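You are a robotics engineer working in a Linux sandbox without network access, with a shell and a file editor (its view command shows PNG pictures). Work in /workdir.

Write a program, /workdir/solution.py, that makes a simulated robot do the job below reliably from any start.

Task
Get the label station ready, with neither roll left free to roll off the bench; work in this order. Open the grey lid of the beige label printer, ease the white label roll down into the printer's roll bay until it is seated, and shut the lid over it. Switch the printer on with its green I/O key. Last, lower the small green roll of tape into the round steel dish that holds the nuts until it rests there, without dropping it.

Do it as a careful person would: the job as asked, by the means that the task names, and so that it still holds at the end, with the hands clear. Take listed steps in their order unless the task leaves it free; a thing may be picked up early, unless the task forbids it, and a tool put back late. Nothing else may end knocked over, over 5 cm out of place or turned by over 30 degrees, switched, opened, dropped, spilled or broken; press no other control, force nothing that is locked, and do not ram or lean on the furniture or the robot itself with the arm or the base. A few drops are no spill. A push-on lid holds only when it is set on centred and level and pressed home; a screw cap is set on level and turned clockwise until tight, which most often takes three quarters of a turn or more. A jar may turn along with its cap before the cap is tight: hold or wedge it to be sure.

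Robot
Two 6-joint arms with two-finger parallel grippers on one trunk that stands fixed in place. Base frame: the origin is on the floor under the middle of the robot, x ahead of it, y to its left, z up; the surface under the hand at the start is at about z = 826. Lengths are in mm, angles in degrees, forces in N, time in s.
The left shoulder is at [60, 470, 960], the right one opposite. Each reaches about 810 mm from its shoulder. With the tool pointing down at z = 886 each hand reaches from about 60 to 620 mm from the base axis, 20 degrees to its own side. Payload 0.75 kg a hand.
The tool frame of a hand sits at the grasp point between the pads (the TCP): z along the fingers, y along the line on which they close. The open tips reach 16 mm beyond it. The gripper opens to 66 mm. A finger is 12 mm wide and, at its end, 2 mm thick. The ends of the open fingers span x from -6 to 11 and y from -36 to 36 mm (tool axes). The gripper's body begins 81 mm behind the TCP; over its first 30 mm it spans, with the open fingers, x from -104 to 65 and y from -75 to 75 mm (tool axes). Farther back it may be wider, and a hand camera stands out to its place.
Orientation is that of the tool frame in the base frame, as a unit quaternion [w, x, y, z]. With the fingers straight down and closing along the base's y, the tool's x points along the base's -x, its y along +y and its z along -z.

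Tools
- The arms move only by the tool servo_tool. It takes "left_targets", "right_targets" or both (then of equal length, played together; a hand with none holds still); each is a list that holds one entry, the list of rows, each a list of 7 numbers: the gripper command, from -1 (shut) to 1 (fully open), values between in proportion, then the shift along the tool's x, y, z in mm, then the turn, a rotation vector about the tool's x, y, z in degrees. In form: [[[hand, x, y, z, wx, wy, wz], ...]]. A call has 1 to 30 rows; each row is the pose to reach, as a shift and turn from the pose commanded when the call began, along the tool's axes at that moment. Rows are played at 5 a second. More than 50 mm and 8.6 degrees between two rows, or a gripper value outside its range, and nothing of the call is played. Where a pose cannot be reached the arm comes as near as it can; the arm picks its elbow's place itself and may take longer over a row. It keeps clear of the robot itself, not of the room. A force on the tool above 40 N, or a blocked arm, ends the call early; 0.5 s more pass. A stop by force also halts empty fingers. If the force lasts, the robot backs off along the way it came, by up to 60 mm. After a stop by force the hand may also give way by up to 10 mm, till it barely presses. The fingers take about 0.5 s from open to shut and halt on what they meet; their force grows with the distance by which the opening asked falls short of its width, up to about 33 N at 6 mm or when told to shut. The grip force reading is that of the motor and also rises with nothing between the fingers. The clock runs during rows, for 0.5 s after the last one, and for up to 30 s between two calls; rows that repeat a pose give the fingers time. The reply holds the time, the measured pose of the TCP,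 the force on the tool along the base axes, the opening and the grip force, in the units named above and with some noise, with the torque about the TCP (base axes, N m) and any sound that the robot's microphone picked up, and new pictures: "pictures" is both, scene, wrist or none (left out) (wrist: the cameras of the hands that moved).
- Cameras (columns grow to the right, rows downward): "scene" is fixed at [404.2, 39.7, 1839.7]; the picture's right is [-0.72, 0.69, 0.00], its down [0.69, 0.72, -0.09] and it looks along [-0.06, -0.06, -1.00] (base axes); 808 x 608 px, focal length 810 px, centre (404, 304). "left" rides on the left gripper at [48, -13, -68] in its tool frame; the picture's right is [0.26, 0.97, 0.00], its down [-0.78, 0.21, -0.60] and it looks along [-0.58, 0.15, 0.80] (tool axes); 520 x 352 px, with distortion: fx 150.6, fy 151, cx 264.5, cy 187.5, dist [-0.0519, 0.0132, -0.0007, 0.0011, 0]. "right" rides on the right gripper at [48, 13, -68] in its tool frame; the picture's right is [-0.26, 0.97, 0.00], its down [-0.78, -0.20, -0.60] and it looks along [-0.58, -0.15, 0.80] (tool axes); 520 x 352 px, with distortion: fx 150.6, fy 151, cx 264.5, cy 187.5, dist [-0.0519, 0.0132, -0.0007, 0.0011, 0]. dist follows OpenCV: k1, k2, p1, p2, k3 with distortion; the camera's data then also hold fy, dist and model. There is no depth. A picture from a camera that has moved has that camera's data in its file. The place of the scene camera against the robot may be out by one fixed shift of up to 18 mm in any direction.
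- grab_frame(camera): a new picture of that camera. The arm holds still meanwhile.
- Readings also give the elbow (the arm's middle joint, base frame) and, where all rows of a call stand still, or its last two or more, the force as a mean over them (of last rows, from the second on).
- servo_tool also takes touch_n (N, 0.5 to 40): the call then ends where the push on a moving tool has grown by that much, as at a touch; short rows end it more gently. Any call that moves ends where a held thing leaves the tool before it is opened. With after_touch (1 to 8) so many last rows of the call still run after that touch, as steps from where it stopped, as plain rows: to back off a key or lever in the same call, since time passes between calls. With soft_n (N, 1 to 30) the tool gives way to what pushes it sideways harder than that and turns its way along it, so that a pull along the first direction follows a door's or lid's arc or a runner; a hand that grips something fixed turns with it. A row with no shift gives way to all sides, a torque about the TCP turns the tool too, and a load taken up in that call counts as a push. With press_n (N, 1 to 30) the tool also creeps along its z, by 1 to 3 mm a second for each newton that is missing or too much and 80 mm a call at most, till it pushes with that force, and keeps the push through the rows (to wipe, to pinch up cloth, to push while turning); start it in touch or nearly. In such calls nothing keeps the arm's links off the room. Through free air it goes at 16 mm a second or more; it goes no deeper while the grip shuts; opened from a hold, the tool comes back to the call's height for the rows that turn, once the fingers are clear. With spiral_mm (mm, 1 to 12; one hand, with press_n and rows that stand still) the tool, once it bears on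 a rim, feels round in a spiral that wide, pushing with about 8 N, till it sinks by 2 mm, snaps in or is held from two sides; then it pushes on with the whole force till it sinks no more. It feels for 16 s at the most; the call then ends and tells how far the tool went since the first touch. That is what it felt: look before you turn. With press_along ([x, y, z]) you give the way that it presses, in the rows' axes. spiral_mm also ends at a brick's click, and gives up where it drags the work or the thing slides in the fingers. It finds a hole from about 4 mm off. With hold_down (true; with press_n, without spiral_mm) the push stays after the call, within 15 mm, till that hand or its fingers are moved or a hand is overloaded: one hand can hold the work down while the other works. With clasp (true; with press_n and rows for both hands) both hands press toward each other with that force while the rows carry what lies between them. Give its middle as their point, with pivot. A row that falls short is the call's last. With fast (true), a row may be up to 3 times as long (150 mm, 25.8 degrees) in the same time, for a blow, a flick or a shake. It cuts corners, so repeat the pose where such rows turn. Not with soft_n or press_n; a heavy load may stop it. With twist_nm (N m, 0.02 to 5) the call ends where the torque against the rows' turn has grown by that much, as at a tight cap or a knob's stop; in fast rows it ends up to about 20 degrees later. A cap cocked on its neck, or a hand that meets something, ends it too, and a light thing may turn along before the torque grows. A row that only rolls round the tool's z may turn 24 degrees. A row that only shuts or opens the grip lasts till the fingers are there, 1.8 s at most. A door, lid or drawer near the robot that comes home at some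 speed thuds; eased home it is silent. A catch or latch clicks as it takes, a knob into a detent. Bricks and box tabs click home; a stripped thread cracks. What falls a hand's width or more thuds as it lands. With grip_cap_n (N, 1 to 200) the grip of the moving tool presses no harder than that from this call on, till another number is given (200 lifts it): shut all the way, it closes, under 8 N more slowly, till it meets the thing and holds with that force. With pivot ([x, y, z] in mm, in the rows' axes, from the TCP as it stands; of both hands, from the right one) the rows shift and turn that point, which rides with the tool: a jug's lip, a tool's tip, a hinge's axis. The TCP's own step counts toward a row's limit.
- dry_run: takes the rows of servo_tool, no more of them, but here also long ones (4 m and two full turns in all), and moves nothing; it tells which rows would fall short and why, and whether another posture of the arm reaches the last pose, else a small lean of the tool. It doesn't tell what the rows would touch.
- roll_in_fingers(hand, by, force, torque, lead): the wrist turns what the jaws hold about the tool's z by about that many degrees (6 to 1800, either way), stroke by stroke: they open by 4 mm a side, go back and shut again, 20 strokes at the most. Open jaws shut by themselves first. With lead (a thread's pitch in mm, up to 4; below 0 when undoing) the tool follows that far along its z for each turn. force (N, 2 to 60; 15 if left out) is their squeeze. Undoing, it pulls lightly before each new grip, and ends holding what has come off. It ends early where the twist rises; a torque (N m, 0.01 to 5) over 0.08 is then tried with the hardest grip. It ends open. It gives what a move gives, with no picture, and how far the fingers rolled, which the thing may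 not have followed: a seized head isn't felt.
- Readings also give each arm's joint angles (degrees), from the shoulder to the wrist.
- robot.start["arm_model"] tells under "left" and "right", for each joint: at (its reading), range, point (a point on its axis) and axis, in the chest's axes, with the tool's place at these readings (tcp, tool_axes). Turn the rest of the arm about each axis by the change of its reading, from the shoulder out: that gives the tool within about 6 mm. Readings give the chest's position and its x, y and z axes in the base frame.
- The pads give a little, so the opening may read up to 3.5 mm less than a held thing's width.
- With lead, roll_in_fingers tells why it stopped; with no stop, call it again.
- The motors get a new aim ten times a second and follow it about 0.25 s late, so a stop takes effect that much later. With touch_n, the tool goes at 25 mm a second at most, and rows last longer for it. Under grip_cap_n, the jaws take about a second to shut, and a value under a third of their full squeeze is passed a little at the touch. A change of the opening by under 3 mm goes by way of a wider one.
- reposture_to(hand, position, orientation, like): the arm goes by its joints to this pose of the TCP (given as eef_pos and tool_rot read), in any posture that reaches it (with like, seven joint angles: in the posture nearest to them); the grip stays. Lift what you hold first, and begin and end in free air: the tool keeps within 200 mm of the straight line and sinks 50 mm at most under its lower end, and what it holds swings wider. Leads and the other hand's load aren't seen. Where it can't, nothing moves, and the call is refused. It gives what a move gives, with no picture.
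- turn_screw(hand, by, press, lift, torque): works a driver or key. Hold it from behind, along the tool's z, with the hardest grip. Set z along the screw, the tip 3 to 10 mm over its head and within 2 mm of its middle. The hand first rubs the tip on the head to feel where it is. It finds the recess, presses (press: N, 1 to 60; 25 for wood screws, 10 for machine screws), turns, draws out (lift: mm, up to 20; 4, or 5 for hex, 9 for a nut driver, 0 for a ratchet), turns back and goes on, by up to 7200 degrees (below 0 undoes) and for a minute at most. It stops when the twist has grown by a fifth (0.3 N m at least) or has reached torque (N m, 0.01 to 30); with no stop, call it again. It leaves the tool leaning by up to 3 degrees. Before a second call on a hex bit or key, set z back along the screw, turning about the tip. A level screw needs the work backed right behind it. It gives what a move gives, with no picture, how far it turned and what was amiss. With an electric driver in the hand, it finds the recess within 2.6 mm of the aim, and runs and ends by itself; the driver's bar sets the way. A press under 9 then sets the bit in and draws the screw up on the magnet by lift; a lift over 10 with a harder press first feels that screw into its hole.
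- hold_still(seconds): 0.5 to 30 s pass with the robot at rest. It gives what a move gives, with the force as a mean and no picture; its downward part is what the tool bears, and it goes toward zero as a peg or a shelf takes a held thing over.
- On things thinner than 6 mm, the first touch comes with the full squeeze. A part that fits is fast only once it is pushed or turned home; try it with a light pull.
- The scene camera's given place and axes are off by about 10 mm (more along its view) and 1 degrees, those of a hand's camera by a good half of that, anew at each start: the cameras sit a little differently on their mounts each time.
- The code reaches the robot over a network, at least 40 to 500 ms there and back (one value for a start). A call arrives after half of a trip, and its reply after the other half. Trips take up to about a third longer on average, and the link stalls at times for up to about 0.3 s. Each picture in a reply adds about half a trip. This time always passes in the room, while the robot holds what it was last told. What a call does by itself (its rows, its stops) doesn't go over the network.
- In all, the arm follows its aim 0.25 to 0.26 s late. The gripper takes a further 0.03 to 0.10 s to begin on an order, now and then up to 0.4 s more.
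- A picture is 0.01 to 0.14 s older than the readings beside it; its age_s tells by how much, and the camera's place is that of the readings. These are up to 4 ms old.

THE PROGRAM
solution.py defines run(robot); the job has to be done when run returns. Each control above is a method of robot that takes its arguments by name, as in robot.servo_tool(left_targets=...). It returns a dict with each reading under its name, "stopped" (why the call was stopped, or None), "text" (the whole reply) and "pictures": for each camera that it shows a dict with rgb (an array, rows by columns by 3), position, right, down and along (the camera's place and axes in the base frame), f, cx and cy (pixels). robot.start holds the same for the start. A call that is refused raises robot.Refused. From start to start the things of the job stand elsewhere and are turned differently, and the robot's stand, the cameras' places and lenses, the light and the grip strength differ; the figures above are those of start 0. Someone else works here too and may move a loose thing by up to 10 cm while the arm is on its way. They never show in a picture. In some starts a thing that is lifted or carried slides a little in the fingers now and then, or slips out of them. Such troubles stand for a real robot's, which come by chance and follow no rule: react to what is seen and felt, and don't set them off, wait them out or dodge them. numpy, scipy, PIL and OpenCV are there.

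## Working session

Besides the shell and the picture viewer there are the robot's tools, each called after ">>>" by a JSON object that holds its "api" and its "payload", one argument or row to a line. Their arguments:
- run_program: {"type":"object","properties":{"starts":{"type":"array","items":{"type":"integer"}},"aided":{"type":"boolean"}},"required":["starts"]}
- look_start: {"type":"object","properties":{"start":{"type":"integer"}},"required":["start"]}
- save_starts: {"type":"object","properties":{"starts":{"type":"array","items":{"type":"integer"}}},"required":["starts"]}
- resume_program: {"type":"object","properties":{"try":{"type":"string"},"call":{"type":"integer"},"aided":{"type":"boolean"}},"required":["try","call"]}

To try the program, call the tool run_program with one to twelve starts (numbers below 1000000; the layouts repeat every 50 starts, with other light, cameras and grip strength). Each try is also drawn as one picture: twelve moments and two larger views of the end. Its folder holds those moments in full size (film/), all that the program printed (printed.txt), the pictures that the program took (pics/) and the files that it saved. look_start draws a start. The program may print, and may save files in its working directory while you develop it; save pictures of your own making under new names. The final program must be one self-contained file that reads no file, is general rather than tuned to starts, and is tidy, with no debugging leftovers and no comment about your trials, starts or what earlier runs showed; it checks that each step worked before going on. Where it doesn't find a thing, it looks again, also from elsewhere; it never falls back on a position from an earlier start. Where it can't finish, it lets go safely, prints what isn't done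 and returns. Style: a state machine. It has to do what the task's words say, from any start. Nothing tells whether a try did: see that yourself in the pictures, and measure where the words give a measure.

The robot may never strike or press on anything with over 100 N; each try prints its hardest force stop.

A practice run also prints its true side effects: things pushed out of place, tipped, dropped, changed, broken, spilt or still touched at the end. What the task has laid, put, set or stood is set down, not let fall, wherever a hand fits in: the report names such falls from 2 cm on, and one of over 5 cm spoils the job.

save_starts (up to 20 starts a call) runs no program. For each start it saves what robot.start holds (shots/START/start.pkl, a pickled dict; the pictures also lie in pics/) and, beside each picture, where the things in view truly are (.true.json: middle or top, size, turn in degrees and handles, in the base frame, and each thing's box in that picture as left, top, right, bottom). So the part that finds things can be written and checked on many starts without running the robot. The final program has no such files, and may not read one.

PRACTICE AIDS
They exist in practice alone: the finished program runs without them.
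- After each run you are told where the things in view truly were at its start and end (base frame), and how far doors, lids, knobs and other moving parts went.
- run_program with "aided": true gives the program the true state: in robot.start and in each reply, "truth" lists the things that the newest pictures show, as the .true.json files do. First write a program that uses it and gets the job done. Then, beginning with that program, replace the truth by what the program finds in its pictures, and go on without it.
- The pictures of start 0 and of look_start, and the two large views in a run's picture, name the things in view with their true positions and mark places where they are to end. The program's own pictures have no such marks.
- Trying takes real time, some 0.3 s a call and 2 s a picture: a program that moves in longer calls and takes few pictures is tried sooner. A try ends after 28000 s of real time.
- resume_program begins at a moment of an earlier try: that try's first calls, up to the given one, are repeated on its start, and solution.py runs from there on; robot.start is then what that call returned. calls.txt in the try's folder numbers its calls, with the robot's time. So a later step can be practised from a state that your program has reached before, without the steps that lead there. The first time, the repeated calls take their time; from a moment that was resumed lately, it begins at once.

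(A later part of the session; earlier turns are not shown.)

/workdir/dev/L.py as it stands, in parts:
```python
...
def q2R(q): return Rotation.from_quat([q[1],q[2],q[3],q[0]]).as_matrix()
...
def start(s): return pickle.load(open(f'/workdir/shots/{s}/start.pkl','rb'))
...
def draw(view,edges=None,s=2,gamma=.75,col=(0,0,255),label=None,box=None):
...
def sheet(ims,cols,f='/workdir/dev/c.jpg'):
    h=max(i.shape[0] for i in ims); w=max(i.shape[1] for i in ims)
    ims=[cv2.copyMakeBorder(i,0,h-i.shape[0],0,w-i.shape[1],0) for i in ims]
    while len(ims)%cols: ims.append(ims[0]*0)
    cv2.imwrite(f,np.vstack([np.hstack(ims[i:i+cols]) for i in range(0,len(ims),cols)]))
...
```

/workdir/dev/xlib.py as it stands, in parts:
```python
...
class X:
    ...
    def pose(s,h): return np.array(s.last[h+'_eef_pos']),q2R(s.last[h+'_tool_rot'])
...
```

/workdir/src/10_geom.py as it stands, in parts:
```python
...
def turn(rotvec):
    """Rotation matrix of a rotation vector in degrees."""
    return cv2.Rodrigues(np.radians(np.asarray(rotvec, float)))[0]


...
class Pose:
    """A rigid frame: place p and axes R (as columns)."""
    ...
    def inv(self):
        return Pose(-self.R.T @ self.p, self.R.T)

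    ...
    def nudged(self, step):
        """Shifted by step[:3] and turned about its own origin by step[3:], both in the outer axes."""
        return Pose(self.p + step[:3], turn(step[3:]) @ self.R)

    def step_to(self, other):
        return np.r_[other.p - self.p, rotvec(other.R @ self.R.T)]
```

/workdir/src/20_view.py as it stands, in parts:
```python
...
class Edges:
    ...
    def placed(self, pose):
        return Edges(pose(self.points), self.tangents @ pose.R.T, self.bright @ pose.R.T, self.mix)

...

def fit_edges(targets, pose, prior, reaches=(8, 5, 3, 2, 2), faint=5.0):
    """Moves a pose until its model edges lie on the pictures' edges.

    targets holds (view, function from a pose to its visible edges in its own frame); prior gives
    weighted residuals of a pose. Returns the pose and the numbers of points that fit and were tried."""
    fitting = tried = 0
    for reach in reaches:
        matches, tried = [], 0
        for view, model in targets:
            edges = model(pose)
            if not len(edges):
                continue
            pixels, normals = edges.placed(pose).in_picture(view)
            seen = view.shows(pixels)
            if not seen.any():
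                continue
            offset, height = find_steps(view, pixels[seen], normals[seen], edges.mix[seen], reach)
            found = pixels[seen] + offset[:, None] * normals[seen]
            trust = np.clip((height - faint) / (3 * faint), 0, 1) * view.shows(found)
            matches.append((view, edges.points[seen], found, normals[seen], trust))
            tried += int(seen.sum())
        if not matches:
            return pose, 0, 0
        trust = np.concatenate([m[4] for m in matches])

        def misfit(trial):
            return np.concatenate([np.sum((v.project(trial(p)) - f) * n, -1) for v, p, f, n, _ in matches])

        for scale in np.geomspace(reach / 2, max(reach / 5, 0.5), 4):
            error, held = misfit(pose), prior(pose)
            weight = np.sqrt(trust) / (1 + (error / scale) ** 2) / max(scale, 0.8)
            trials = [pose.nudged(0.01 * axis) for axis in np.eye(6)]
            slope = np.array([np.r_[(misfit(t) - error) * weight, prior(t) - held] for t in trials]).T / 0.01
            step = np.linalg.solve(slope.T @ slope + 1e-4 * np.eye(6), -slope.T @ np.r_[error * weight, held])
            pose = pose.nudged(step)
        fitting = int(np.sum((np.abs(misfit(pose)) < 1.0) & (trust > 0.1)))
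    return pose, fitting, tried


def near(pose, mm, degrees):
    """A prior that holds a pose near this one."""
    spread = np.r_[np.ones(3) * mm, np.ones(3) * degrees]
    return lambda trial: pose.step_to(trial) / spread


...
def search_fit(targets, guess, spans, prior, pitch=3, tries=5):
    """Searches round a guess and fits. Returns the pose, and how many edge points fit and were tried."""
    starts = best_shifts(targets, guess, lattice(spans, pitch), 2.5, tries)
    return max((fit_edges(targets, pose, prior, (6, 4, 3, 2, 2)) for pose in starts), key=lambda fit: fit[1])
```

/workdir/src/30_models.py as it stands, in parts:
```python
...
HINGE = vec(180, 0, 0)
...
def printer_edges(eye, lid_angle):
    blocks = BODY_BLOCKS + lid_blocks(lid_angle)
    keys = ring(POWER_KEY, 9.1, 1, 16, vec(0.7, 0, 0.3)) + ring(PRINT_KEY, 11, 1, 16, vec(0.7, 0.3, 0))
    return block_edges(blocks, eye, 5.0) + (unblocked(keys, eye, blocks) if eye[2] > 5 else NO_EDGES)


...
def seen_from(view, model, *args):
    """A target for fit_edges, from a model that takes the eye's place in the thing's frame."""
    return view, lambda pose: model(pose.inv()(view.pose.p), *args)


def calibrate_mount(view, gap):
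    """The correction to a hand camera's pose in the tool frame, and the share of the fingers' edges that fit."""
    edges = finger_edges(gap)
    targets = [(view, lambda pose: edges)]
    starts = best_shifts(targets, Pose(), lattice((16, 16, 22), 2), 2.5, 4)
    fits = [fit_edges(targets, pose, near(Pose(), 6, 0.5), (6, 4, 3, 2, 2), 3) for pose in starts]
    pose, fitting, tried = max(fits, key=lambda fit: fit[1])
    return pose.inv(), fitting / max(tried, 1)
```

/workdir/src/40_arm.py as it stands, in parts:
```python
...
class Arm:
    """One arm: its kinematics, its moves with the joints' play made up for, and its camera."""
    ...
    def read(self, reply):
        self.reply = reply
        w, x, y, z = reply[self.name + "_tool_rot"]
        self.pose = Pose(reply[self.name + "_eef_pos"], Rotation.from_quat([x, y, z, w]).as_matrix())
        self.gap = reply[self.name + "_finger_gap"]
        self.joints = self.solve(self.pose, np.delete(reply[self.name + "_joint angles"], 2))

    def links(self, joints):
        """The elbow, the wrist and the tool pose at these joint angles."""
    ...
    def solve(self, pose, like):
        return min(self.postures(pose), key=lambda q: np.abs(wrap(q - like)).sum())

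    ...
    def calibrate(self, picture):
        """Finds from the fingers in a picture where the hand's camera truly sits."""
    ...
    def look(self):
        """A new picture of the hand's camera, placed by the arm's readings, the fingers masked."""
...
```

>>> {"api": "run_program", "payload": {
  "starts": [0,3,11],
  "aided": true
}}

```text
start 0: the program ran to its end; ended at 122 s after 87 calls; force stops 0; side effects: none; picture: runs/010_start0/film.png
truly, at the start (base frame, mm): printer lid middle [507.0, 45.0, 928.0], turned to -0.0 degrees (shut 0.0, open 105.0); label roll middle [345.0, -96.0, 864.0], turned -116.0 degrees; printer power key middle [405.0, 85.0, 901.0], slid to -0.0 (shut 0.0, open 2.0); insulating tape middle [364.0, -301.0, 835.0], turned 36.0 degrees; parts dish top [540.0, -160.0, 840.0], turned -90.0 degrees; print key middle [405.0, 5.0, 901.0], slid to -0.0 (shut 0.0, open 2.0); label printer middle [467.0, 45.0, 864.0], turned -90.0 degrees; nut middle [510.0, -172.0, 844.0], turned 25.0 degrees; nut middle [538.0, -163.0, 844.0], turned 2.0 degrees; nut middle [532.0, -130.0, 844.0], turned -21.0 degrees; nut middle [544.0, -191.0, 844.0], turned -90.0 degrees; steel parts dish middle [540.0, -160.0, 847.0], turned -90.0 degrees; nut middle [566.0, -176.0, 844.0], turned -67.0 degrees; nut middle [570.0, -149.0, 844.0], turned -44.0 degrees
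truly, at the end (base frame, mm): printer lid middle [507.0, 45.0, 928.0], turned to -0.0 degrees (shut 0.0, open 105.0); label roll middle [345.0, -96.0, 864.0], turned -116.0 degrees; printer power key middle [405.0, 85.0, 901.0], slid to -0.0 (shut 0.0, open 2.0); insulating tape middle [364.0, -301.0, 835.0], turned 36.0 degrees; parts dish top [540.0, -160.0, 840.0], turned -90.0 degrees; scale power key middle [372.0, -610.0, 869.0], slid to -0.0 (shut 0.0, open 2.0); parts scale middle [475.0, -535.0, 863.0], turned -90.0 degrees; tare key middle [372.0, -650.0, 869.0], slid to -0.0 (shut 0.0, open 2.0)
truly, parts that move: printer lid turns from 0 (shut) to 105 (open) degrees: -0 at the start, -0 to -0 on the way, -0 at the end; printer power key slides from 0 (shut) to 2 (open) mm: -0 at the start, -0 to -0 on the way, -0 at the end; print key slides from 0 (shut) to 2 (open) mm: -0 at the start, -0 to -0 on the way, -0 at the end; scale power key slides from 0 (shut) to 2 (open) mm: -0 at the start, -0 to -0 on the way, -0 at the end; tare key slides from 0 (shut) to 2 (open) mm: -0 at the start, -0 to -0 on the way, -0 at the end; scanner trigger slides from 0 (shut) to 4 (open) mm: -0 at the start, -0 to -0 on the way, -0 at the end; left bench drawer slides from 0 (shut) to 360 (open) mm: 0 at the start, 0 to 0 on the way, 0 at the end

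start 3: the program ran to its end; ended at 150 s after 95 calls; force stops 0; side effects: none; picture: runs/010_start3/film.png
truly, at the start (base frame, mm): printer lid middle [457.0, 95.0, 928.0], turned to -0.0 degrees (shut 0.0, open 105.0); label roll middle [295.0, -93.0, 864.0], turned -61.0 degrees; printer power key middle [355.0, 135.0, 901.0], slid to -0.0 (shut 0.0, open 2.0); insulating tape middle [441.0, -248.0, 835.0], turned -43.0 degrees; parts dish top [490.0, -110.0, 840.0], turned -90.0 degrees; print key middle [355.0, 55.0, 901.0], slid to -0.0 (shut 0.0, open 2.0); label printer middle [417.0, 95.0, 864.0], turned -90.0 degrees; nut middle [460.0, -122.0, 844.0], turned 25.0 degrees; nut middle [482.0, -80.0, 844.0], turned -21.0 degrees; nut middle [488.0, -113.0, 844.0], turned 2.0 degrees; nut middle [494.0, -141.0, 844.0], turned -90.0 degrees; steel parts dish middle [490.0, -110.0, 847.0], turned -90.0 degrees; nut middle [516.0, -126.0, 844.0], turned -67.0 degrees; nut middle [520.0, -99.0, 844.0], turned -44.0 degrees; label printer plug middle [585.0, 263.0, 906.0], turned 0.0 degrees
truly, at the end (base frame, mm): printer lid middle [457.0, 95.0, 928.0], turned to -0.0 degrees (shut 0.0, open 105.0); label roll middle [295.0, -93.0, 864.0], turned -61.0 degrees; printer's roll bay top [458.0, 95.0, 838.0], turned -90.0 degrees; printer power key middle [355.0, 135.0, 901.0], slid to -0.0 (shut 0.0, open 2.0); insulating tape middle [441.0, -248.0, 835.0], turned -43.0 degrees; parts dish top [490.0, -110.0, 840.0], turned -90.0 degrees; scale power key middle [322.0, -560.0, 869.0], slid to -0.0 (shut 0.0, open 2.0); parts scale middle [425.0, -485.0, 863.0], turned -90.0 degrees; tare key middle [322.0, -600.0, 869.0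], slid to -0.0 (shut 0.0, open 2.0); label printer plug middle [585.0, 263.0, 906.0], turned 0.0 degrees; print key middle [355.0, 55.0, 901.0], slid to -0.0 (shut 0.0, open 2.0)
truly, parts that move: printer lid turns from 0 (shut) to 105 (open) degrees: -0 at the start, -0 to -0 on the way, -0 at the end; printer power key slides from 0 (shut) to 2 (open) mm: -0 at the start, -0 to -0 on the way, -0 at the end; print key slides from 0 (shut) to 2 (open) mm: -0 at the start, -0 to -0 on the way, -0 at the end; scale power key slides from 0 (shut) to 2 (open) mm: -0 at the start, -0 to -0 on the way, -0 at the end; tare key slides from 0 (shut) to 2 (open) mm: -0 at the start, -0 to -0 on the way, -0 at the end; scanner trigger slides from 0 (shut) to 4 (open) mm: -0 at the start, -0 to -0 on the way, -0 at the end

start 11: the program ran to its end; ended at 143 s after 96 calls; force stops 0; side effects: none; picture: runs/010_start11/film.png
truly, at the start (base frame, mm): printer lid middle [507.0, 95.0, 928.0], turned to -0.0 degrees (shut 0.0, open 105.0); label roll middle [391.0, -76.0, 864.0], turned 13.0 degrees; printer power key middle [405.0, 135.0, 901.0], slid to -0.0 (shut 0.0, open 2.0); insulating tape middle [362.0, -229.0, 835.0], turned 107.0 degrees; parts dish top [540.0, -110.0, 840.0], turned -90.0 degrees; print key middle [405.0, 55.0, 901.0], slid to -0.0 (shut 0.0, open 2.0); label printer middle [467.0, 95.0, 864.0], turned -90.0 degrees; nut middle [510.0, -122.0, 844.0], turned 25.0 degrees; nut middle [532.0, -80.0, 844.0], turned -21.0 degrees; nut middle [538.0, -113.0, 844.0], turned 2.0 degrees; nut middle [544.0, -141.0, 844.0], turned -90.0 degrees; steel parts dish middle [540.0, -110.0, 847.0], turned -90.0 degrees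; nut middle [566.0, -126.0, 844.0], turned -67.0 degrees; nut middle [570.0, -99.0, 844.0], turned -44.0 degrees
truly, at the end (base frame, mm): printer lid middle [507.0, 95.0, 928.0], turned to -0.0 degrees (shut 0.0, open 105.0); label roll middle [391.0, -76.0, 864.0], turned 13.0 degrees; printer power key middle [405.0, 135.0, 901.0], slid to -0.0 (shut 0.0, open 2.0); insulating tape middle [362.0, -229.0, 835.0], turned 107.0 degrees; parts dish top [540.0, -110.0, 840.0], turned -90.0 degrees; scale power key middle [372.0, -560.0, 869.0], slid to -0.0 (shut 0.0, open 2.0); tare key middle [372.0, -600.0, 869.0], slid to -0.0 (shut 0.0, open 2.0); parts scale middle [475.0, -485.0, 863.0], turned -90.0 degrees
truly, parts that move: printer lid turns from 0 (shut) to 105 (open) degrees: -0 at the start, -0 to -0 on the way, -0 at the end; printer power key slides from 0 (shut) to 2 (open) mm: -0 at the start, -0 to -0 on the way, -0 at the end; print key slides from 0 (shut) to 2 (open) mm: -0 at the start, -0 to -0 on the way, -0 at the end; scale power key slides from 0 (shut) to 2 (open) mm: -0 at the start, -0 to -0 on the way, -0 at the end; tare key slides from 0 (shut) to 2 (open) mm: -0 at the start, -0 to -0 on the way, -0 at the end; scanner trigger slides from 0 (shut) to 4 (open) mm: -0 at the start, -0 to -0 on the way, -0 at the end; left bench drawer slides from 0 (shut) to 360 (open) mm: 0 at the start, 0 to 0 on the way, 0 at the end
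refused it found no way there; nothing moved
```

```bash
cd /workdir; python - <<'EOF'
s=open('src/20_view.py').read()
s=s.replace('''def fit_edges(targets''','''class Fit:
    """A fitted pose, the numbers of edge points that fit and that were tried, and the normal matrix
    of the pictures alone, which tells how firmly they hold each of the six ways of nudging the pose."""

    def __init__(self, pose, fitting=0, tried=0, firmness=np.zeros((6, 6))):
        self.pose, self.fitting, self.tried, self.firmness = pose, fitting, tried, firmness

    def good(self, points, share):
        return self.fitting >= max(points, share * self.tried)


def fit_edges(targets''')
s=s.replace('''weighted residuals of a pose. Returns the pose and the numbers of points that fit and were tried."""
    fitting = tried = 0
''','''weighted residuals of a pose."""
''').replace("return pose, 0, 0","return Fit(pose)")
s=s.replace("""        fitting = int(np.sum((np.abs(misfit(pose)) < 1.0) & (trust > 0.1)))
    return pose, fitting, tried""","""    slope = slope[:len(trust)]
    return Fit(pose, int(np.sum((np.abs(misfit(pose)) < 1.0) & (trust > 0.1))), tried, slope.T @ slope)""")
s=s.replace('''"""Searches round a guess and fits. Returns the pose, and how many edge points fit and were tried."""''','''"""Searches round a guess, and fits from the likeliest places."""''').replace("key=lambda fit: fit[1])","key=lambda fit: fit.fitting)")
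open('src/20_view.py','w').write(s)
s=open('src/30_models.py').read()
s=s.replace("""    pose, fitting, tried = max(fits, key=lambda fit: fit[1])
    return pose.inv(), fitting / max(tried, 1)""","""    fit = max(fits, key=lambda fit: fit.fitting)
    return fit.pose.inv(), fit.fitting / max(fit.tried, 1)""")
open('src/30_models.py','w').write(s)
EOF
cat >> dev/L.py <<'EOF'
class Replay:
    """feeds logged replies to Arm objects"""
    def __init__(s,run):
        s.log=pickle.load(open(f'/workdir/runs/{run}/log.pkl','rb')); s.start=s.log[0][2]
        s.arms={h:Arm(s,h) for h in('left','right')}
        for h,a in s.arms.items(): a.calibrate(s.start['pictures'][h])
        s.T={}
    def grab_frame(s,camera): return s.cur
    def __iter__(s):
        for i,(n,kw,r) in enumerate(s.log):
            s.cur=r
            for k in r.get('truth') or []: s.T[k['name']]=k
            if 'left_eef_pos' in r:
                for h,a in s.arms.items():
                    before=a.joints; a.read(r); a.moved=np.where(np.abs(a.joints-before)>.2,np.sign(a.joints-before),getattr(a,'moved',np.zeros(6)))
                    if n=='reposture_to' and kw['hand']==h: a.command=Pose(kw['position'],q2R(kw['orientation']))
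                    elif n=='servo_tool' and h+'_targets' in kw:
                        row=kw[h+'_targets'][0][-1]; a.command=a.command@Pose(row[1:4],turn(row[4:]))
                        if r['stopped']: a.command=a.pose
            yield i,n,kw,r
    def printer(s): return Pose(np.array(s.T['printer lid']['pivot'])-HINGE)
EOF
cat > dev/cal1.py <<'EOF'
exec(open('/workdir/dev/L.py').read())
import time
D=[]; PL=[]
for run in ('010_start0','010_start3','010_start11'):
    rp=Replay(run); ims=[]
    for i,n,kw,r in rp:
        h=kw.get('hand') or ('left' if 'left_targets' in kw else 'right' if 'right_targets' in kw else None)
        if h: a=rp.arms[h]; PL.append((run,h,a.joints,a.joints-a.solve(a.command,a.joints),a.moved))
        if n=='grab_frame' and kw['camera']!='scene':
            a=rp.arms[kw['camera']]; v=a.look(); P=rp.printer(); t0=time.time()
            f=search_fit([seen_from(v,printer_edges,0)],P,(21,21,21),near(P,20,4),tries=6)
            print(run,i,a.name[0],f.fitting,f.tried,a.pose.step_to(P@f.pose.inv()@a.pose),np.round(a.joints),'%.1f'%(time.time()-t0))
            D.append(dict(run=run,h=a.name,q=a.joints,moved=a.moved,P=P,fit=f.pose,H=f.firmness,n=f.fitting,tried=f.tried,lag=a.joints-a.solve(a.command,a.joints)))
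            ims.append(draw(v,printer_edges(f.pose.inv()(v.pose.p),0).placed(f.pose),s=1,label=f'{i} {f.fitting}/{f.tried}',box=(110,0,410,260)))
    sheet(ims,7,f'dev/c_{run}.jpg')
for d in D: d['P']=(d['P'].p,d['P'].R); d['fit']=(d['fit'].p,d['fit'].R)
pickle.dump((D,PL),open('dev/cal.pkl','wb'))
EOF
python dev/cal1.py > dev/cal1.txt; grep start3 dev/cal1.txt
```

```text
010_start3 5 l 142 155 [-8.78  9.83 -0.21  2.4  -0.19  2.14] [  68.    4.  108.  135.  -53. -103.] 0.4
010_start3 7 l 120 135 [-4.14 -9.47  1.82 -1.56 -1.79  0.15] [52. 19. 75. -4. 76.  3.] 0.4
010_start3 9 l 100 117 [-2.45 -9.73  1.45 -1.14 -1.    0.13] [51. 21. 73. -6. 74.  4.] 0.4
010_start3 11 l 120 136 [ -4.48 -10.3    1.73  -1.65  -1.56  -0.01] [55. 16. 77. -8. 75.  0.] 0.4
010_start3 13 l 133 147 [-11.95  10.15  -1.57   2.58   1.16   1.25] [ 60.   8.  92. 159. -67. -90.] 0.4
010_start3 15 l 130 153 [-4.61 -9.27  4.63 -2.09 -0.39 -0.83] [ 58.  -2. 107. -21.  49.  82.] 0.4
010_start3 17 l 125 135 [-5.2  -8.55  3.38 -1.97 -1.59 -0.29] [ 54.   5.  98. -12.  56.  75.] 0.4
010_start3 19 l 125 135 [-5.02 -8.56  3.74 -1.87 -1.63 -0.4 ] [ 52.   7.  96. -14.  55.  76.] 0.4
010_start3 21 l 179 190 [-18.33   3.92  -4.35   2.71   2.23  -0.82] [  44.   -4.  105. -164.  -50.  112.] 0.4
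010_start3 23 l 125 138 [-9.23 -9.95  8.12  1.24 -4.37  0.91] [ 49.   2. 103.  11.  49. -87.] 0.4
010_start3 25 l 128 139 [-5.68 -7.4   3.98 -1.08 -2.7   0.57] [ 47.  -0. 105.  10.  50. -89.] 0.4
010_start3 27 l 147 168 [-20.3    1.7   -4.9    1.52   1.63  -1.45] [  38.   -8.  119. -148.  -34.  164.] 0.4
010_start3 29 l 118 135 [ -5.25 -11.53   0.7   -1.42  -1.63  -0.17] [ 58.  19.  68. -10.  84. -32.] 0.4
010_start3 31 l 120 139 [ -4.66 -10.86   0.43  -1.44  -1.44  -0.43] [ 57.  20.  67. -11.  86. -33.] 0.4
010_start3 33 l 148 166 [-18.5    4.41  -4.66   3.1    1.83  -0.48] [  47.    0.  105. -168.  -46.  112.] 0.4
010_start3 35 l 133 154 [ -4.68 -10.18   3.57  -2.06  -0.48  -0.84] [ 61.   2.  99. -22.  58.  53.] 0.4
010_start3 37 l 138 157 [ -5.02 -10.     2.93  -2.23  -0.74  -0.81] [ 62.  -0. 100. -20.  60.  51.] 0.4
010_start3 39 l 98 118 [-6.27 -8.83  1.71 -0.46 -3.01  0.4 ] [  48.    9.   90.   10.   67. -126.] 0.4
010_start3 41 l 176 203 [-17.8   -0.85  -2.92   1.3    2.74  -2.56] [  43.  -19.  136. -130.  -14.  122.] 0.4
010_start3 43 l 175 200 [-5.43 -8.54  2.04 -1.68 -2.47  0.48] [ 49.  10.  86.   6.  67. -49.] 0.4
010_start3 45 l 182 206 [-10.22  -8.31   5.29  -2.55  -1.1   -1.52] [ 56.  -7. 123. -30.  23.  48.] 0.4
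010_start3 47 l 174 201 [-10.08  -8.03   5.33  -2.59  -0.85  -1.64] [ 57.  -9. 122. -32.  24.  50.] 0.4
010_start3 51 r 174 218 [-0.69  0.81  0.61 -0.03 -3.6   1.09] [64. 35. 47. -8. 76. 48.] 0.4
010_start3 53 r 149 177 [-2.64  7.72  4.69 -1.55 -3.43  1.34] [ 70.  26.  71. 159. -53. 167.] 0.4
010_start3 55 r 98 107 [-4.17  6.54  3.22 -1.2  -3.97  1.19] [ 72.  24.  69. 160. -51. 168.] 0.4
010_start3 57 r 121 132 [-7.17  6.06  0.06 -2.91 -4.05  1.58] [  54.   14.   89. -154.  -39.   74.] 0.4
010_start3 59 r 162 178 [-2.5   5.91  3.02 -1.6  -3.78  1.  ] [ 66.  30.  61.  -9.  61. -15.] 0.4
010_start3 61 r 170 190 [-3.59  6.99 -1.1  -3.07 -2.4   2.02] [ 54.  22.  82.  25.  40. -40.] 0.4
010_start3 63 r 166 194 [-3.96  6.97  3.54 -1.51 -3.1   2.11] [ 65.  18.  85. -16.  37.  40.] 0.4
010_start3 65 r 164 190 [-2.66  7.71  5.96 -1.3  -2.97  1.78] [  72.   21.   80.  150.  -47. -155.] 0.4
010_start3 67 r 118 140 [-4.29  5.29 -1.24 -3.05 -4.04  1.09] [ 53.  26.  66.  22.  60. -74.] 0.4
010_start3 69 r 111 132 [-4.2   5.46 -1.17 -2.97 -4.2   1.1 ] [ 54.  27.  65.  20.  61. -72.] 0.4
010_start3 71 r 186 194 [-2.88  3.1  -3.95 -2.4  -2.72  1.3 ] [  47.   30.   60. -153.  -69. -140.] 0.4
010_start3 73 r 156 173 [-1.97  5.53 -1.89 -2.7  -3.14  0.91] [  56.   35.   53. -166.  -66.  152.] 0.4
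010_start3 75 r 148 165 [-2.15  5.44 -2.31 -2.52 -3.28  0.73] [  57.   33.   52. -164.  -67.  151.] 0.4
010_start3 77 r 165 189 [-2.36  4.19 -3.09 -2.42 -2.28  1.98] [  50.   21.   77. -155.  -51. -145.] 0.4
010_start3 79 r 147 180 [-8.6  10.83  6.97 -5.52 -6.51  0.05] [ 60.  35.  44.   6.  77. -58.] 0.4
010_start3 81 r 146 160 [-3.01  5.56  0.73 -2.28 -3.9   0.15] [ 58.  34.  42.   5.  76. -60.] 0.4
010_start3 83 r 112 121 [-7.71  4.26 -4.03 -2.89 -3.91  1.79] [  45.   21.   83. -136.  -53.   24.] 0.4
010_start3 85 r 182 197 [-0.64  2.17 -4.17 -1.52 -2.28  1.14] [  51.   40.   45. -162.  -77. -122.] 0.4
010_start3 87 r 174 191 [ 0.71 -1.14 -4.78 -0.38 -2.18  1.11] [  53.   39.   42. -164.  -79. -120.] 0.4
010_start3 89 r 143 160 [-6.88  9.15  2.37 -2.57 -2.32  2.56] [ 60.  11. 102.  14.  14. -35.] 0.4
010_start3 91 r 144 154 [-4.1   4.46 -2.51 -2.83 -2.82  1.91] [48. 23. 78. 30. 52.  2.] 0.4
010_start3 93 r 147 167 [-3.71  5.14 -3.09 -2.77 -2.57  1.95] [50. 21. 78. 31. 50.  1.] 0.4
```

View /workdir/dev/c_010_start3.jpg

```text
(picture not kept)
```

```bash
cd /workdir; cat > dev/cal2.py <<'EOF'
exec(open('/workdir/dev/L.py').read())
D,PL=pickle.load(open('dev/cal.pkl','rb'))
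class Rb: start=start(0)
A={h:Arm(Rb,h) for h in('left','right')}
def grav(a,q):
    def U(q):
        e,w,p=a.links(q); return (1.2*e[2]+1.0*w[2]+0.8*p([-10,0,-110])[2])*9.81e-3
    return np.array([-(U(q+.01*x)-U(q))/np.radians(.01) for x in np.eye(6)])
def run(model,verbose=True):
  tot=[]
  for run in ('010_start0','010_start3','010_start11'):
    for h,a in A.items():
        S=[d for d in D if d['run']==run and d['h']==h and d['n']>.75*d['tried']]
        rows=[];ys=[];Ws=[]
        for d in S:
            P,F=Pose(*d['P']),Pose(*d['fit']); T0=a.links(d['q'])[2]
            def pred(T): return P.step_to(T0@T.inv()@P)
            J=np.array([pred(a.links(d['q']+.01*x)[2])/.01 for x in np.eye(6)]).T
            cols=[J]; sig=[.5,.5,.5,2,2,2]
            if 'm' in model: cols.append(np.array([pred(T0@Pose().nudged(.01*x))/.01 for x in np.eye(6)]).T); sig+=[1.5]*3+[.7]*3
            g=grav(a,d['q'])
            if 'g' in model: cols.append((J*g)[:,1:]); sig+=[.1,.2,1,1,1]
            if 's' in model: cols.append((J*np.tanh(g/.03))[:,3:]); sig+=[1]*3
            if 'b' in model: cols.append(J*d['moved']); sig+=[.3]*6
            if 'p' in model: cols.append(np.eye(6)[:,:3]); sig+=[5]*3
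            rows.append(np.hstack(cols)); ys.append(P.step_to(F)); Ws.append(np.linalg.inv(np.linalg.inv(d['H'])+np.diag([1,1,1,.1,.1,.1])))
        N=sum(r.T@w@r for r,w in zip(rows,Ws))+np.diag(1/np.array(sig)**2); x=np.linalg.solve(N,sum(r.T@w@y for r,w,y in zip(rows,Ws,ys)))
        res=np.array([y-r@x for r,y in zip(rows,ys)]); tot.append(res)
        if verbose: print(run,h[0],len(S),'rms',res.std(0),'x',x)
  print(model,'total rms',np.sqrt((np.vstack(tot)**2).mean(0)))
for m in ('','m','mp','mpg','mps','mpb'): run(m)
print('fit sd',np.median([np.sqrt(np.diag(np.linalg.inv(d['H']))) for d in D],0))
# play model
for j in range(6):
  for s in (1,-1):
    out=[]
    for run in ('010_start0','010_start3','010_start11'):
      for h in A:
        S=[(grav(A[h],q)[j],lag[j]) for r,hh,q,lag,mv in PL if r==run and hh==h and mv[j]==s and abs(q[4])>20]
        g,l=np.array(S).T
        k=np.polyfit(g,l,1) if j in(1,2) else [0,l.mean()]; out.append('%.2f%+.2fg (%.2f/%.2f)'%(k[1]+k[0]*g.mean(),k[0],(l-np.polyval(k,g)).std(),l.std()))
    print(j,s,'g %.1f'%g.mean(),*out)
EOF
python dev/cal2.py
```

```text
010_start0 l 20 rms [1.06 1.09 0.65 0.43 0.53 0.17] x [ 0.97 -0.21  0.58 -1.76 -1.54  3.1 ]
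010_start0 r 19 rms [0.34 0.53 0.67 0.58 0.46 0.18] x [-1.06 -0.5   0.05  2.26  1.11 -0.72]
010_start3 l 22 rms [0.76 1.01 1.55 0.59 0.81 0.16] x [ 1.1  -0.87  1.18 -0.5  -2.81  1.21]
010_start3 r 22 rms [0.62 0.72 1.42 1.02 0.91 0.28] x [ 1.46  0.33 -0.66 -3.88 -0.01  0.24]
010_start11 l 22 rms [0.57 0.49 0.76 0.27 0.41 0.18] x [-0.77 -0.41  0.1   2.15  0.06 -0.39]
010_start11 r 22 rms [0.68 0.74 0.76 0.61 0.33 0.19] x [-0.33  0.04  0.01  0.54  0.35 -5.47]
 total rms [0.73 0.83 1.08 0.79 0.65 0.27]
010_start0 l 20 rms [0.46 0.66 0.47 0.26 0.46 0.14] x [ 0.98 -0.    0.34 -1.65 -1.57  2.77 -0.72 -0.12 -0.89 -0.4   0.9  -0.34]
010_start0 r 19 rms [0.29 0.47 0.62 0.37 0.36 0.21] x [-1.06 -0.33 -0.08  2.3   1.09 -0.62 -1.74 -0.7  -0.74 -0.16  0.68 -0.08]
010_start3 l 22 rms [0.7  0.87 1.51 0.64 0.67 0.19] x [ 1.03 -0.73  1.13 -0.4  -2.83  0.98 -1.41 -0.67 -0.75 -0.18  0.41 -0.12]
010_start3 r 22 rms [0.3  0.7  1.48 0.79 0.63 0.24] x [ 1.45  0.13 -0.6  -3.88 -0.03  0.28 -1.68 -0.51  1.94 -0.18  1.02  0.03]
010_start11 l 22 rms [0.33 0.47 0.64 0.29 0.42 0.19] x [-0.78 -0.29  0.08  2.17  0.03 -0.37 -1.09 -0.45 -0.86  0.01  0.21  0.05]
010_start11 r 22 rms [0.37 0.58 0.7  0.32 0.37 0.15] x [-0.35  0.09 -0.1   0.64  0.34 -4.88 -0.78 -0.42  0.1  -0.02  0.7  -0.6 ]
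m total rms [0.46 0.65 1.01 0.52 0.57 0.22]
010_start0 l 20 rms [0.41 0.58 0.44 0.3  0.38 0.11] x [ 0.01  0.16  0.29 -1.6  -1.59  1.99 -0.61  0.2  -0.49 -0.12  0.78 -0.24  7.32  5.75 -1.52]
010_start0 r 19 rms [0.32 0.45 0.62 0.36 0.37 0.18] x [-0.74 -0.05 -0.12  2.27  1.07 -0.38 -1.34 -0.51 -0.26 -0.05  0.57 -0.05 -2.66  1.96 -3.22]
010_start3 l 22 rms [0.56 0.68 1.16 0.58 0.57 0.23] x [-0.3  -0.01  0.15 -0.44 -2.92 -0.07 -1.85  0.16  0.19  0.3   0.45  0.01 12.89  2.59  0.14]
010_start3 r 22 rms [0.29 0.69 1.43 0.79 0.67 0.22] x [ 0.91 -0.09 -0.33 -3.82 -0.03 -0.16 -1.59 -0.89  0.81 -0.33  0.95 -0.02  4.5  -4.42  1.33]
010_start11 l 22 rms [0.27 0.44 0.58 0.26 0.42 0.18] x [-0.55  0.01 -0.19  2.16  0.01 -0.19 -0.88 -0.69  0.15 -0.05  0.18  0.02 -0.24 -2.8  -1.59]
010_start11 r 22 rms [0.39 0.5  0.7  0.35 0.35 0.14] x [-0.32 -0.02  0.14  0.63  0.34 -4.85 -0.53 -0.46 -0.29 -0.01  0.62 -0.59 -1.   -0.99 -0.41]
mp total rms [0.39 0.57 0.91 0.49 0.5  0.18]
010_start0 l 20 rms [0.42 0.59 0.44 0.27 0.39 0.1 ] x [ 0.02 -0.04  0.1  -1.61 -1.58  2.01 -0.59  0.17 -0.08 -0.12  0.7  -0.25  0.01  0.07  0.36 -0.12  0.15  6.8   6.31 -2.16]
010_start0 r 19 rms [0.33 0.5  0.58 0.34 0.37 0.16] x [-0.76 -0.19 -0.06  2.29  1.07 -0.38 -1.34 -0.47  0.35 -0.04  0.5  -0.05  0.01  0.    0.43  0.23  0.47 -2.84  1.67 -3.74]
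010_start3 l 22 rms [0.58 0.64 1.18 0.54 0.57 0.2 ] x [-0.24 -0.34  0.08 -0.5  -2.91  0.01 -1.94  0.19  0.64  0.28  0.31 -0.    0.01  0.09  0.69 -0.38  0.43 11.61  3.68 -1.19]
010_start3 r 22 rms [0.32 0.68 1.43 0.79 0.68 0.21] x [ 0.91 -0.13 -0.17 -3.78 -0.03 -0.17 -1.61 -0.9   1.32 -0.31  0.94 -0.02 -0.   -0.02  0.27  0.    0.56  4.48 -4.38  0.94]
010_start11 l 22 rms [0.29 0.39 0.6  0.23 0.42 0.16] x [-0.55 -0.05 -0.13  2.18  0.01 -0.19 -0.86 -0.7   0.6  -0.03  0.09  0.02  0.    0.    0.39  0.16  0.03 -0.59 -2.57 -2.34]
010_start11 r 22 rms [0.4  0.51 0.71 0.33 0.35 0.13] x [-0.31 -0.04  0.06  0.63  0.33 -4.84 -0.53 -0.42  0.14 -0.02  0.58 -0.59 -0.    0.02  0.28  0.14  0.46 -1.14 -1.09 -0.58]
mpg total rms [0.4  0.56 0.91 0.47 0.51 0.17]
010_start0 l 20 rms [0.37 0.62 0.46 0.27 0.38 0.09] x [ 0.03  0.14  0.33 -1.61 -1.59  2.03 -0.78  0.21 -0.27 -0.14  0.68 -0.25  0.11  0.04  0.14  7.14  5.81 -1.93]
010_start0 r 19 rms [0.36 0.43 0.61 0.34 0.38 0.13] x [-0.74 -0.09 -0.06  2.29  1.08 -0.37 -1.42 -0.46  0.07 -0.04  0.54 -0.05  0.07 -0.    0.16 -2.77  1.93 -3.65]
010_start3 l 22 rms [0.51 0.68 1.18 0.55 0.56 0.16] x [-0.19 -0.05  0.3  -0.52 -2.91  0.08 -1.99  0.34  0.87  0.25  0.33 -0.01  0.15 -0.01  0.26 12.23  2.53 -1.16]
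010_start3 r 22 rms [0.36 0.68 1.42 0.78 0.66 0.19] x [ 0.95 -0.19 -0.2  -3.78 -0.03 -0.13 -1.72 -0.89  1.48 -0.3   0.98 -0.02  0.06 -0.06  0.16  4.15 -4.09  1.04]
010_start11 l 22 rms [0.28 0.42 0.59 0.26 0.42 0.16] x [-0.53  0.03 -0.26  2.14 -0.01 -0.18 -0.9  -0.76  0.03 -0.05  0.17  0.02  0.03  0.09  0.05 -0.29 -2.88 -1.24]
010_start11 r 22 rms [0.39 0.5  0.69 0.32 0.36 0.12] x [-0.31 -0.02  0.18  0.64  0.34 -4.85 -0.56 -0.45 -0.05 -0.    0.62 -0.59  0.02 -0.03  0.16 -1.03 -0.87 -0.77]
mps total rms [0.39 0.57 0.91 0.48 0.5  0.15]
010_start0 l 20 rms [0.39 0.56 0.41 0.29 0.38 0.11] x [ 0.02  0.14  0.32 -1.6  -1.58  2.   -0.61  0.17 -0.72 -0.13  0.77 -0.25 -0.02  0.01 -0.02  0.02 -0.02 -0.02  7.1   5.85 -1.4 ]
010_start0 r 19 rms [0.32 0.44 0.62 0.37 0.36 0.17] x [-0.73 -0.03 -0.13  2.26  1.07 -0.36 -1.37 -0.5  -0.3  -0.05  0.57 -0.04 -0.01 -0.01 -0.01 -0.   -0.01  0.05 -2.68  2.08 -3.35]
010_start3 l 22 rms [0.55 0.68 1.13 0.57 0.56 0.23] x [-0.34  0.08  0.03 -0.44 -2.91 -0.1  -1.93  0.22  0.06  0.32  0.46  0.01 -0.02 -0.03 -0.   -0.03  0.    0.06 13.5   2.33  0.36]
010_start3 r 22 rms [0.27 0.64 1.44 0.78 0.66 0.22] x [ 0.93 -0.02 -0.42 -3.84 -0.03 -0.13 -1.62 -0.84  0.69 -0.33  0.96 -0.02 -0.01 -0.02 -0.   -0.04  0.03 -0.08  4.57 -4.1   1.37]
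010_start11 l 22 rms [0.27 0.44 0.57 0.26 0.42 0.18] x [-0.55 -0.   -0.18  2.16  0.02 -0.19 -0.88 -0.68  0.06 -0.05  0.18  0.02 -0.    0.01  0.   -0.01  0.01  0.01 -0.3  -2.73 -1.43]
010_start11 r 22 rms [0.42 0.5  0.59 0.34 0.35 0.14] x [-0.29  0.03  0.1   0.59  0.33 -4.81 -0.55 -0.48 -0.33 -0.02  0.61 -0.59 -0.01 -0.04 -0.01  0.01  0.01 -0.04 -1.02 -0.81 -0.52]
mpb total rms [0.39 0.55 0.88 0.49 0.5  0.19]
fit sd [0.2  0.26 0.45 0.24 0.36 0.16]
0 1 g 0.0 -0.14+0.00g (0.14/0.14) -0.14+0.00g (0.10/0.10) -0.15+0.00g (0.07/0.07) -0.14+0.00g (0.12/0.12) -0.15+0.00g (0.11/0.11) -0.01+0.00g (0.16/0.16)
0 -1 g 0.0 0.20+0.00g (0.13/0.13) 0.17+0.00g (0.11/0.11) 0.18+0.00g (0.08/0.08) 0.18+0.00g (0.08/0.08) 0.16+0.00g (0.08/0.08) 0.14+0.00g (0.06/0.06)
1 1 g 12.2 0.27+0.07g (0.12/0.13) 0.17+0.01g (0.13/0.13) 0.19+0.03g (0.15/0.15) 0.33+0.09g (0.12/0.14) 0.20+0.04g (0.09/0.10) 0.61+0.05g (0.71/0.71)
1 -1 g 10.3 2.06+0.22g (0.32/0.65) 2.19+0.16g (0.17/0.49) 1.67+0.17g (0.15/0.34) 2.42+0.18g (0.13/0.51) 1.72+0.09g (0.49/0.51) 2.21+0.11g (0.69/0.76)
2 1 g 5.5 0.03-0.47g (0.33/0.34) -0.01+0.40g (0.38/0.38) -0.01+0.14g (0.18/0.18) -0.07+0.45g (0.13/0.17) -0.09+0.36g (0.18/0.18) 0.15+0.89g (0.29/0.33)
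2 -1 g 5.6 0.77-0.62g (0.27/0.27) 1.12+0.86g (0.24/0.28) 0.90+0.10g (0.22/0.22) 0.76+1.55g (0.37/0.39) 0.93+0.18g (0.13/0.13) 0.81-0.97g (0.28/0.29)
3 1 g 0.1 -0.20+0.00g (0.14/0.14) -0.43+0.00g (0.22/0.22) -0.28+0.00g (0.19/0.19) -0.25+0.00g (0.33/0.33) -0.19+0.00g (0.16/0.16) -0.26+0.00g (0.20/0.20)
3 -1 g -0.0 0.17+0.00g (0.20/0.20) 0.16+0.00g (0.16/0.16) 0.18+0.00g (0.16/0.16) 0.07+0.00g (0.20/0.20) 0.16+0.00g (0.20/0.20) 0.23+0.00g (0.29/0.29)
4 1 g 0.0 -0.25+0.00g (0.30/0.30) -0.37+0.00g (0.28/0.28) -0.29+0.00g (0.29/0.29) -0.27+0.00g (0.24/0.24) -0.22+0.00g (0.19/0.19) -0.19+0.00g (0.23/0.23)
4 -1 g -0.0 0.19+0.00g (0.17/0.17) 0.27+0.00g (0.19/0.19) 0.30+0.00g (0.14/0.14) 0.13+0.00g (0.37/0.37) 0.32+0.00g (0.20/0.20) 0.04+0.00g (0.26/0.26)
5 1 g -0.0 -0.22+0.00g (0.21/0.21) -0.22+0.00g (0.23/0.23) -0.12+0.00g (0.23/0.23) -0.20+0.00g (0.21/0.21) -0.32+0.00g (0.22/0.22) -0.10+0.00g (0.27/0.27)
5 -1 g 0.0 0.25+0.00g (0.26/0.26) 0.19+0.00g (0.27/0.27) 0.34+0.00g (0.21/0.21) 0.26+0.00g (0.32/0.32) 0.22+0.00g (0.22/0.22) 0.18+0.00g (0.25/0.25)
```

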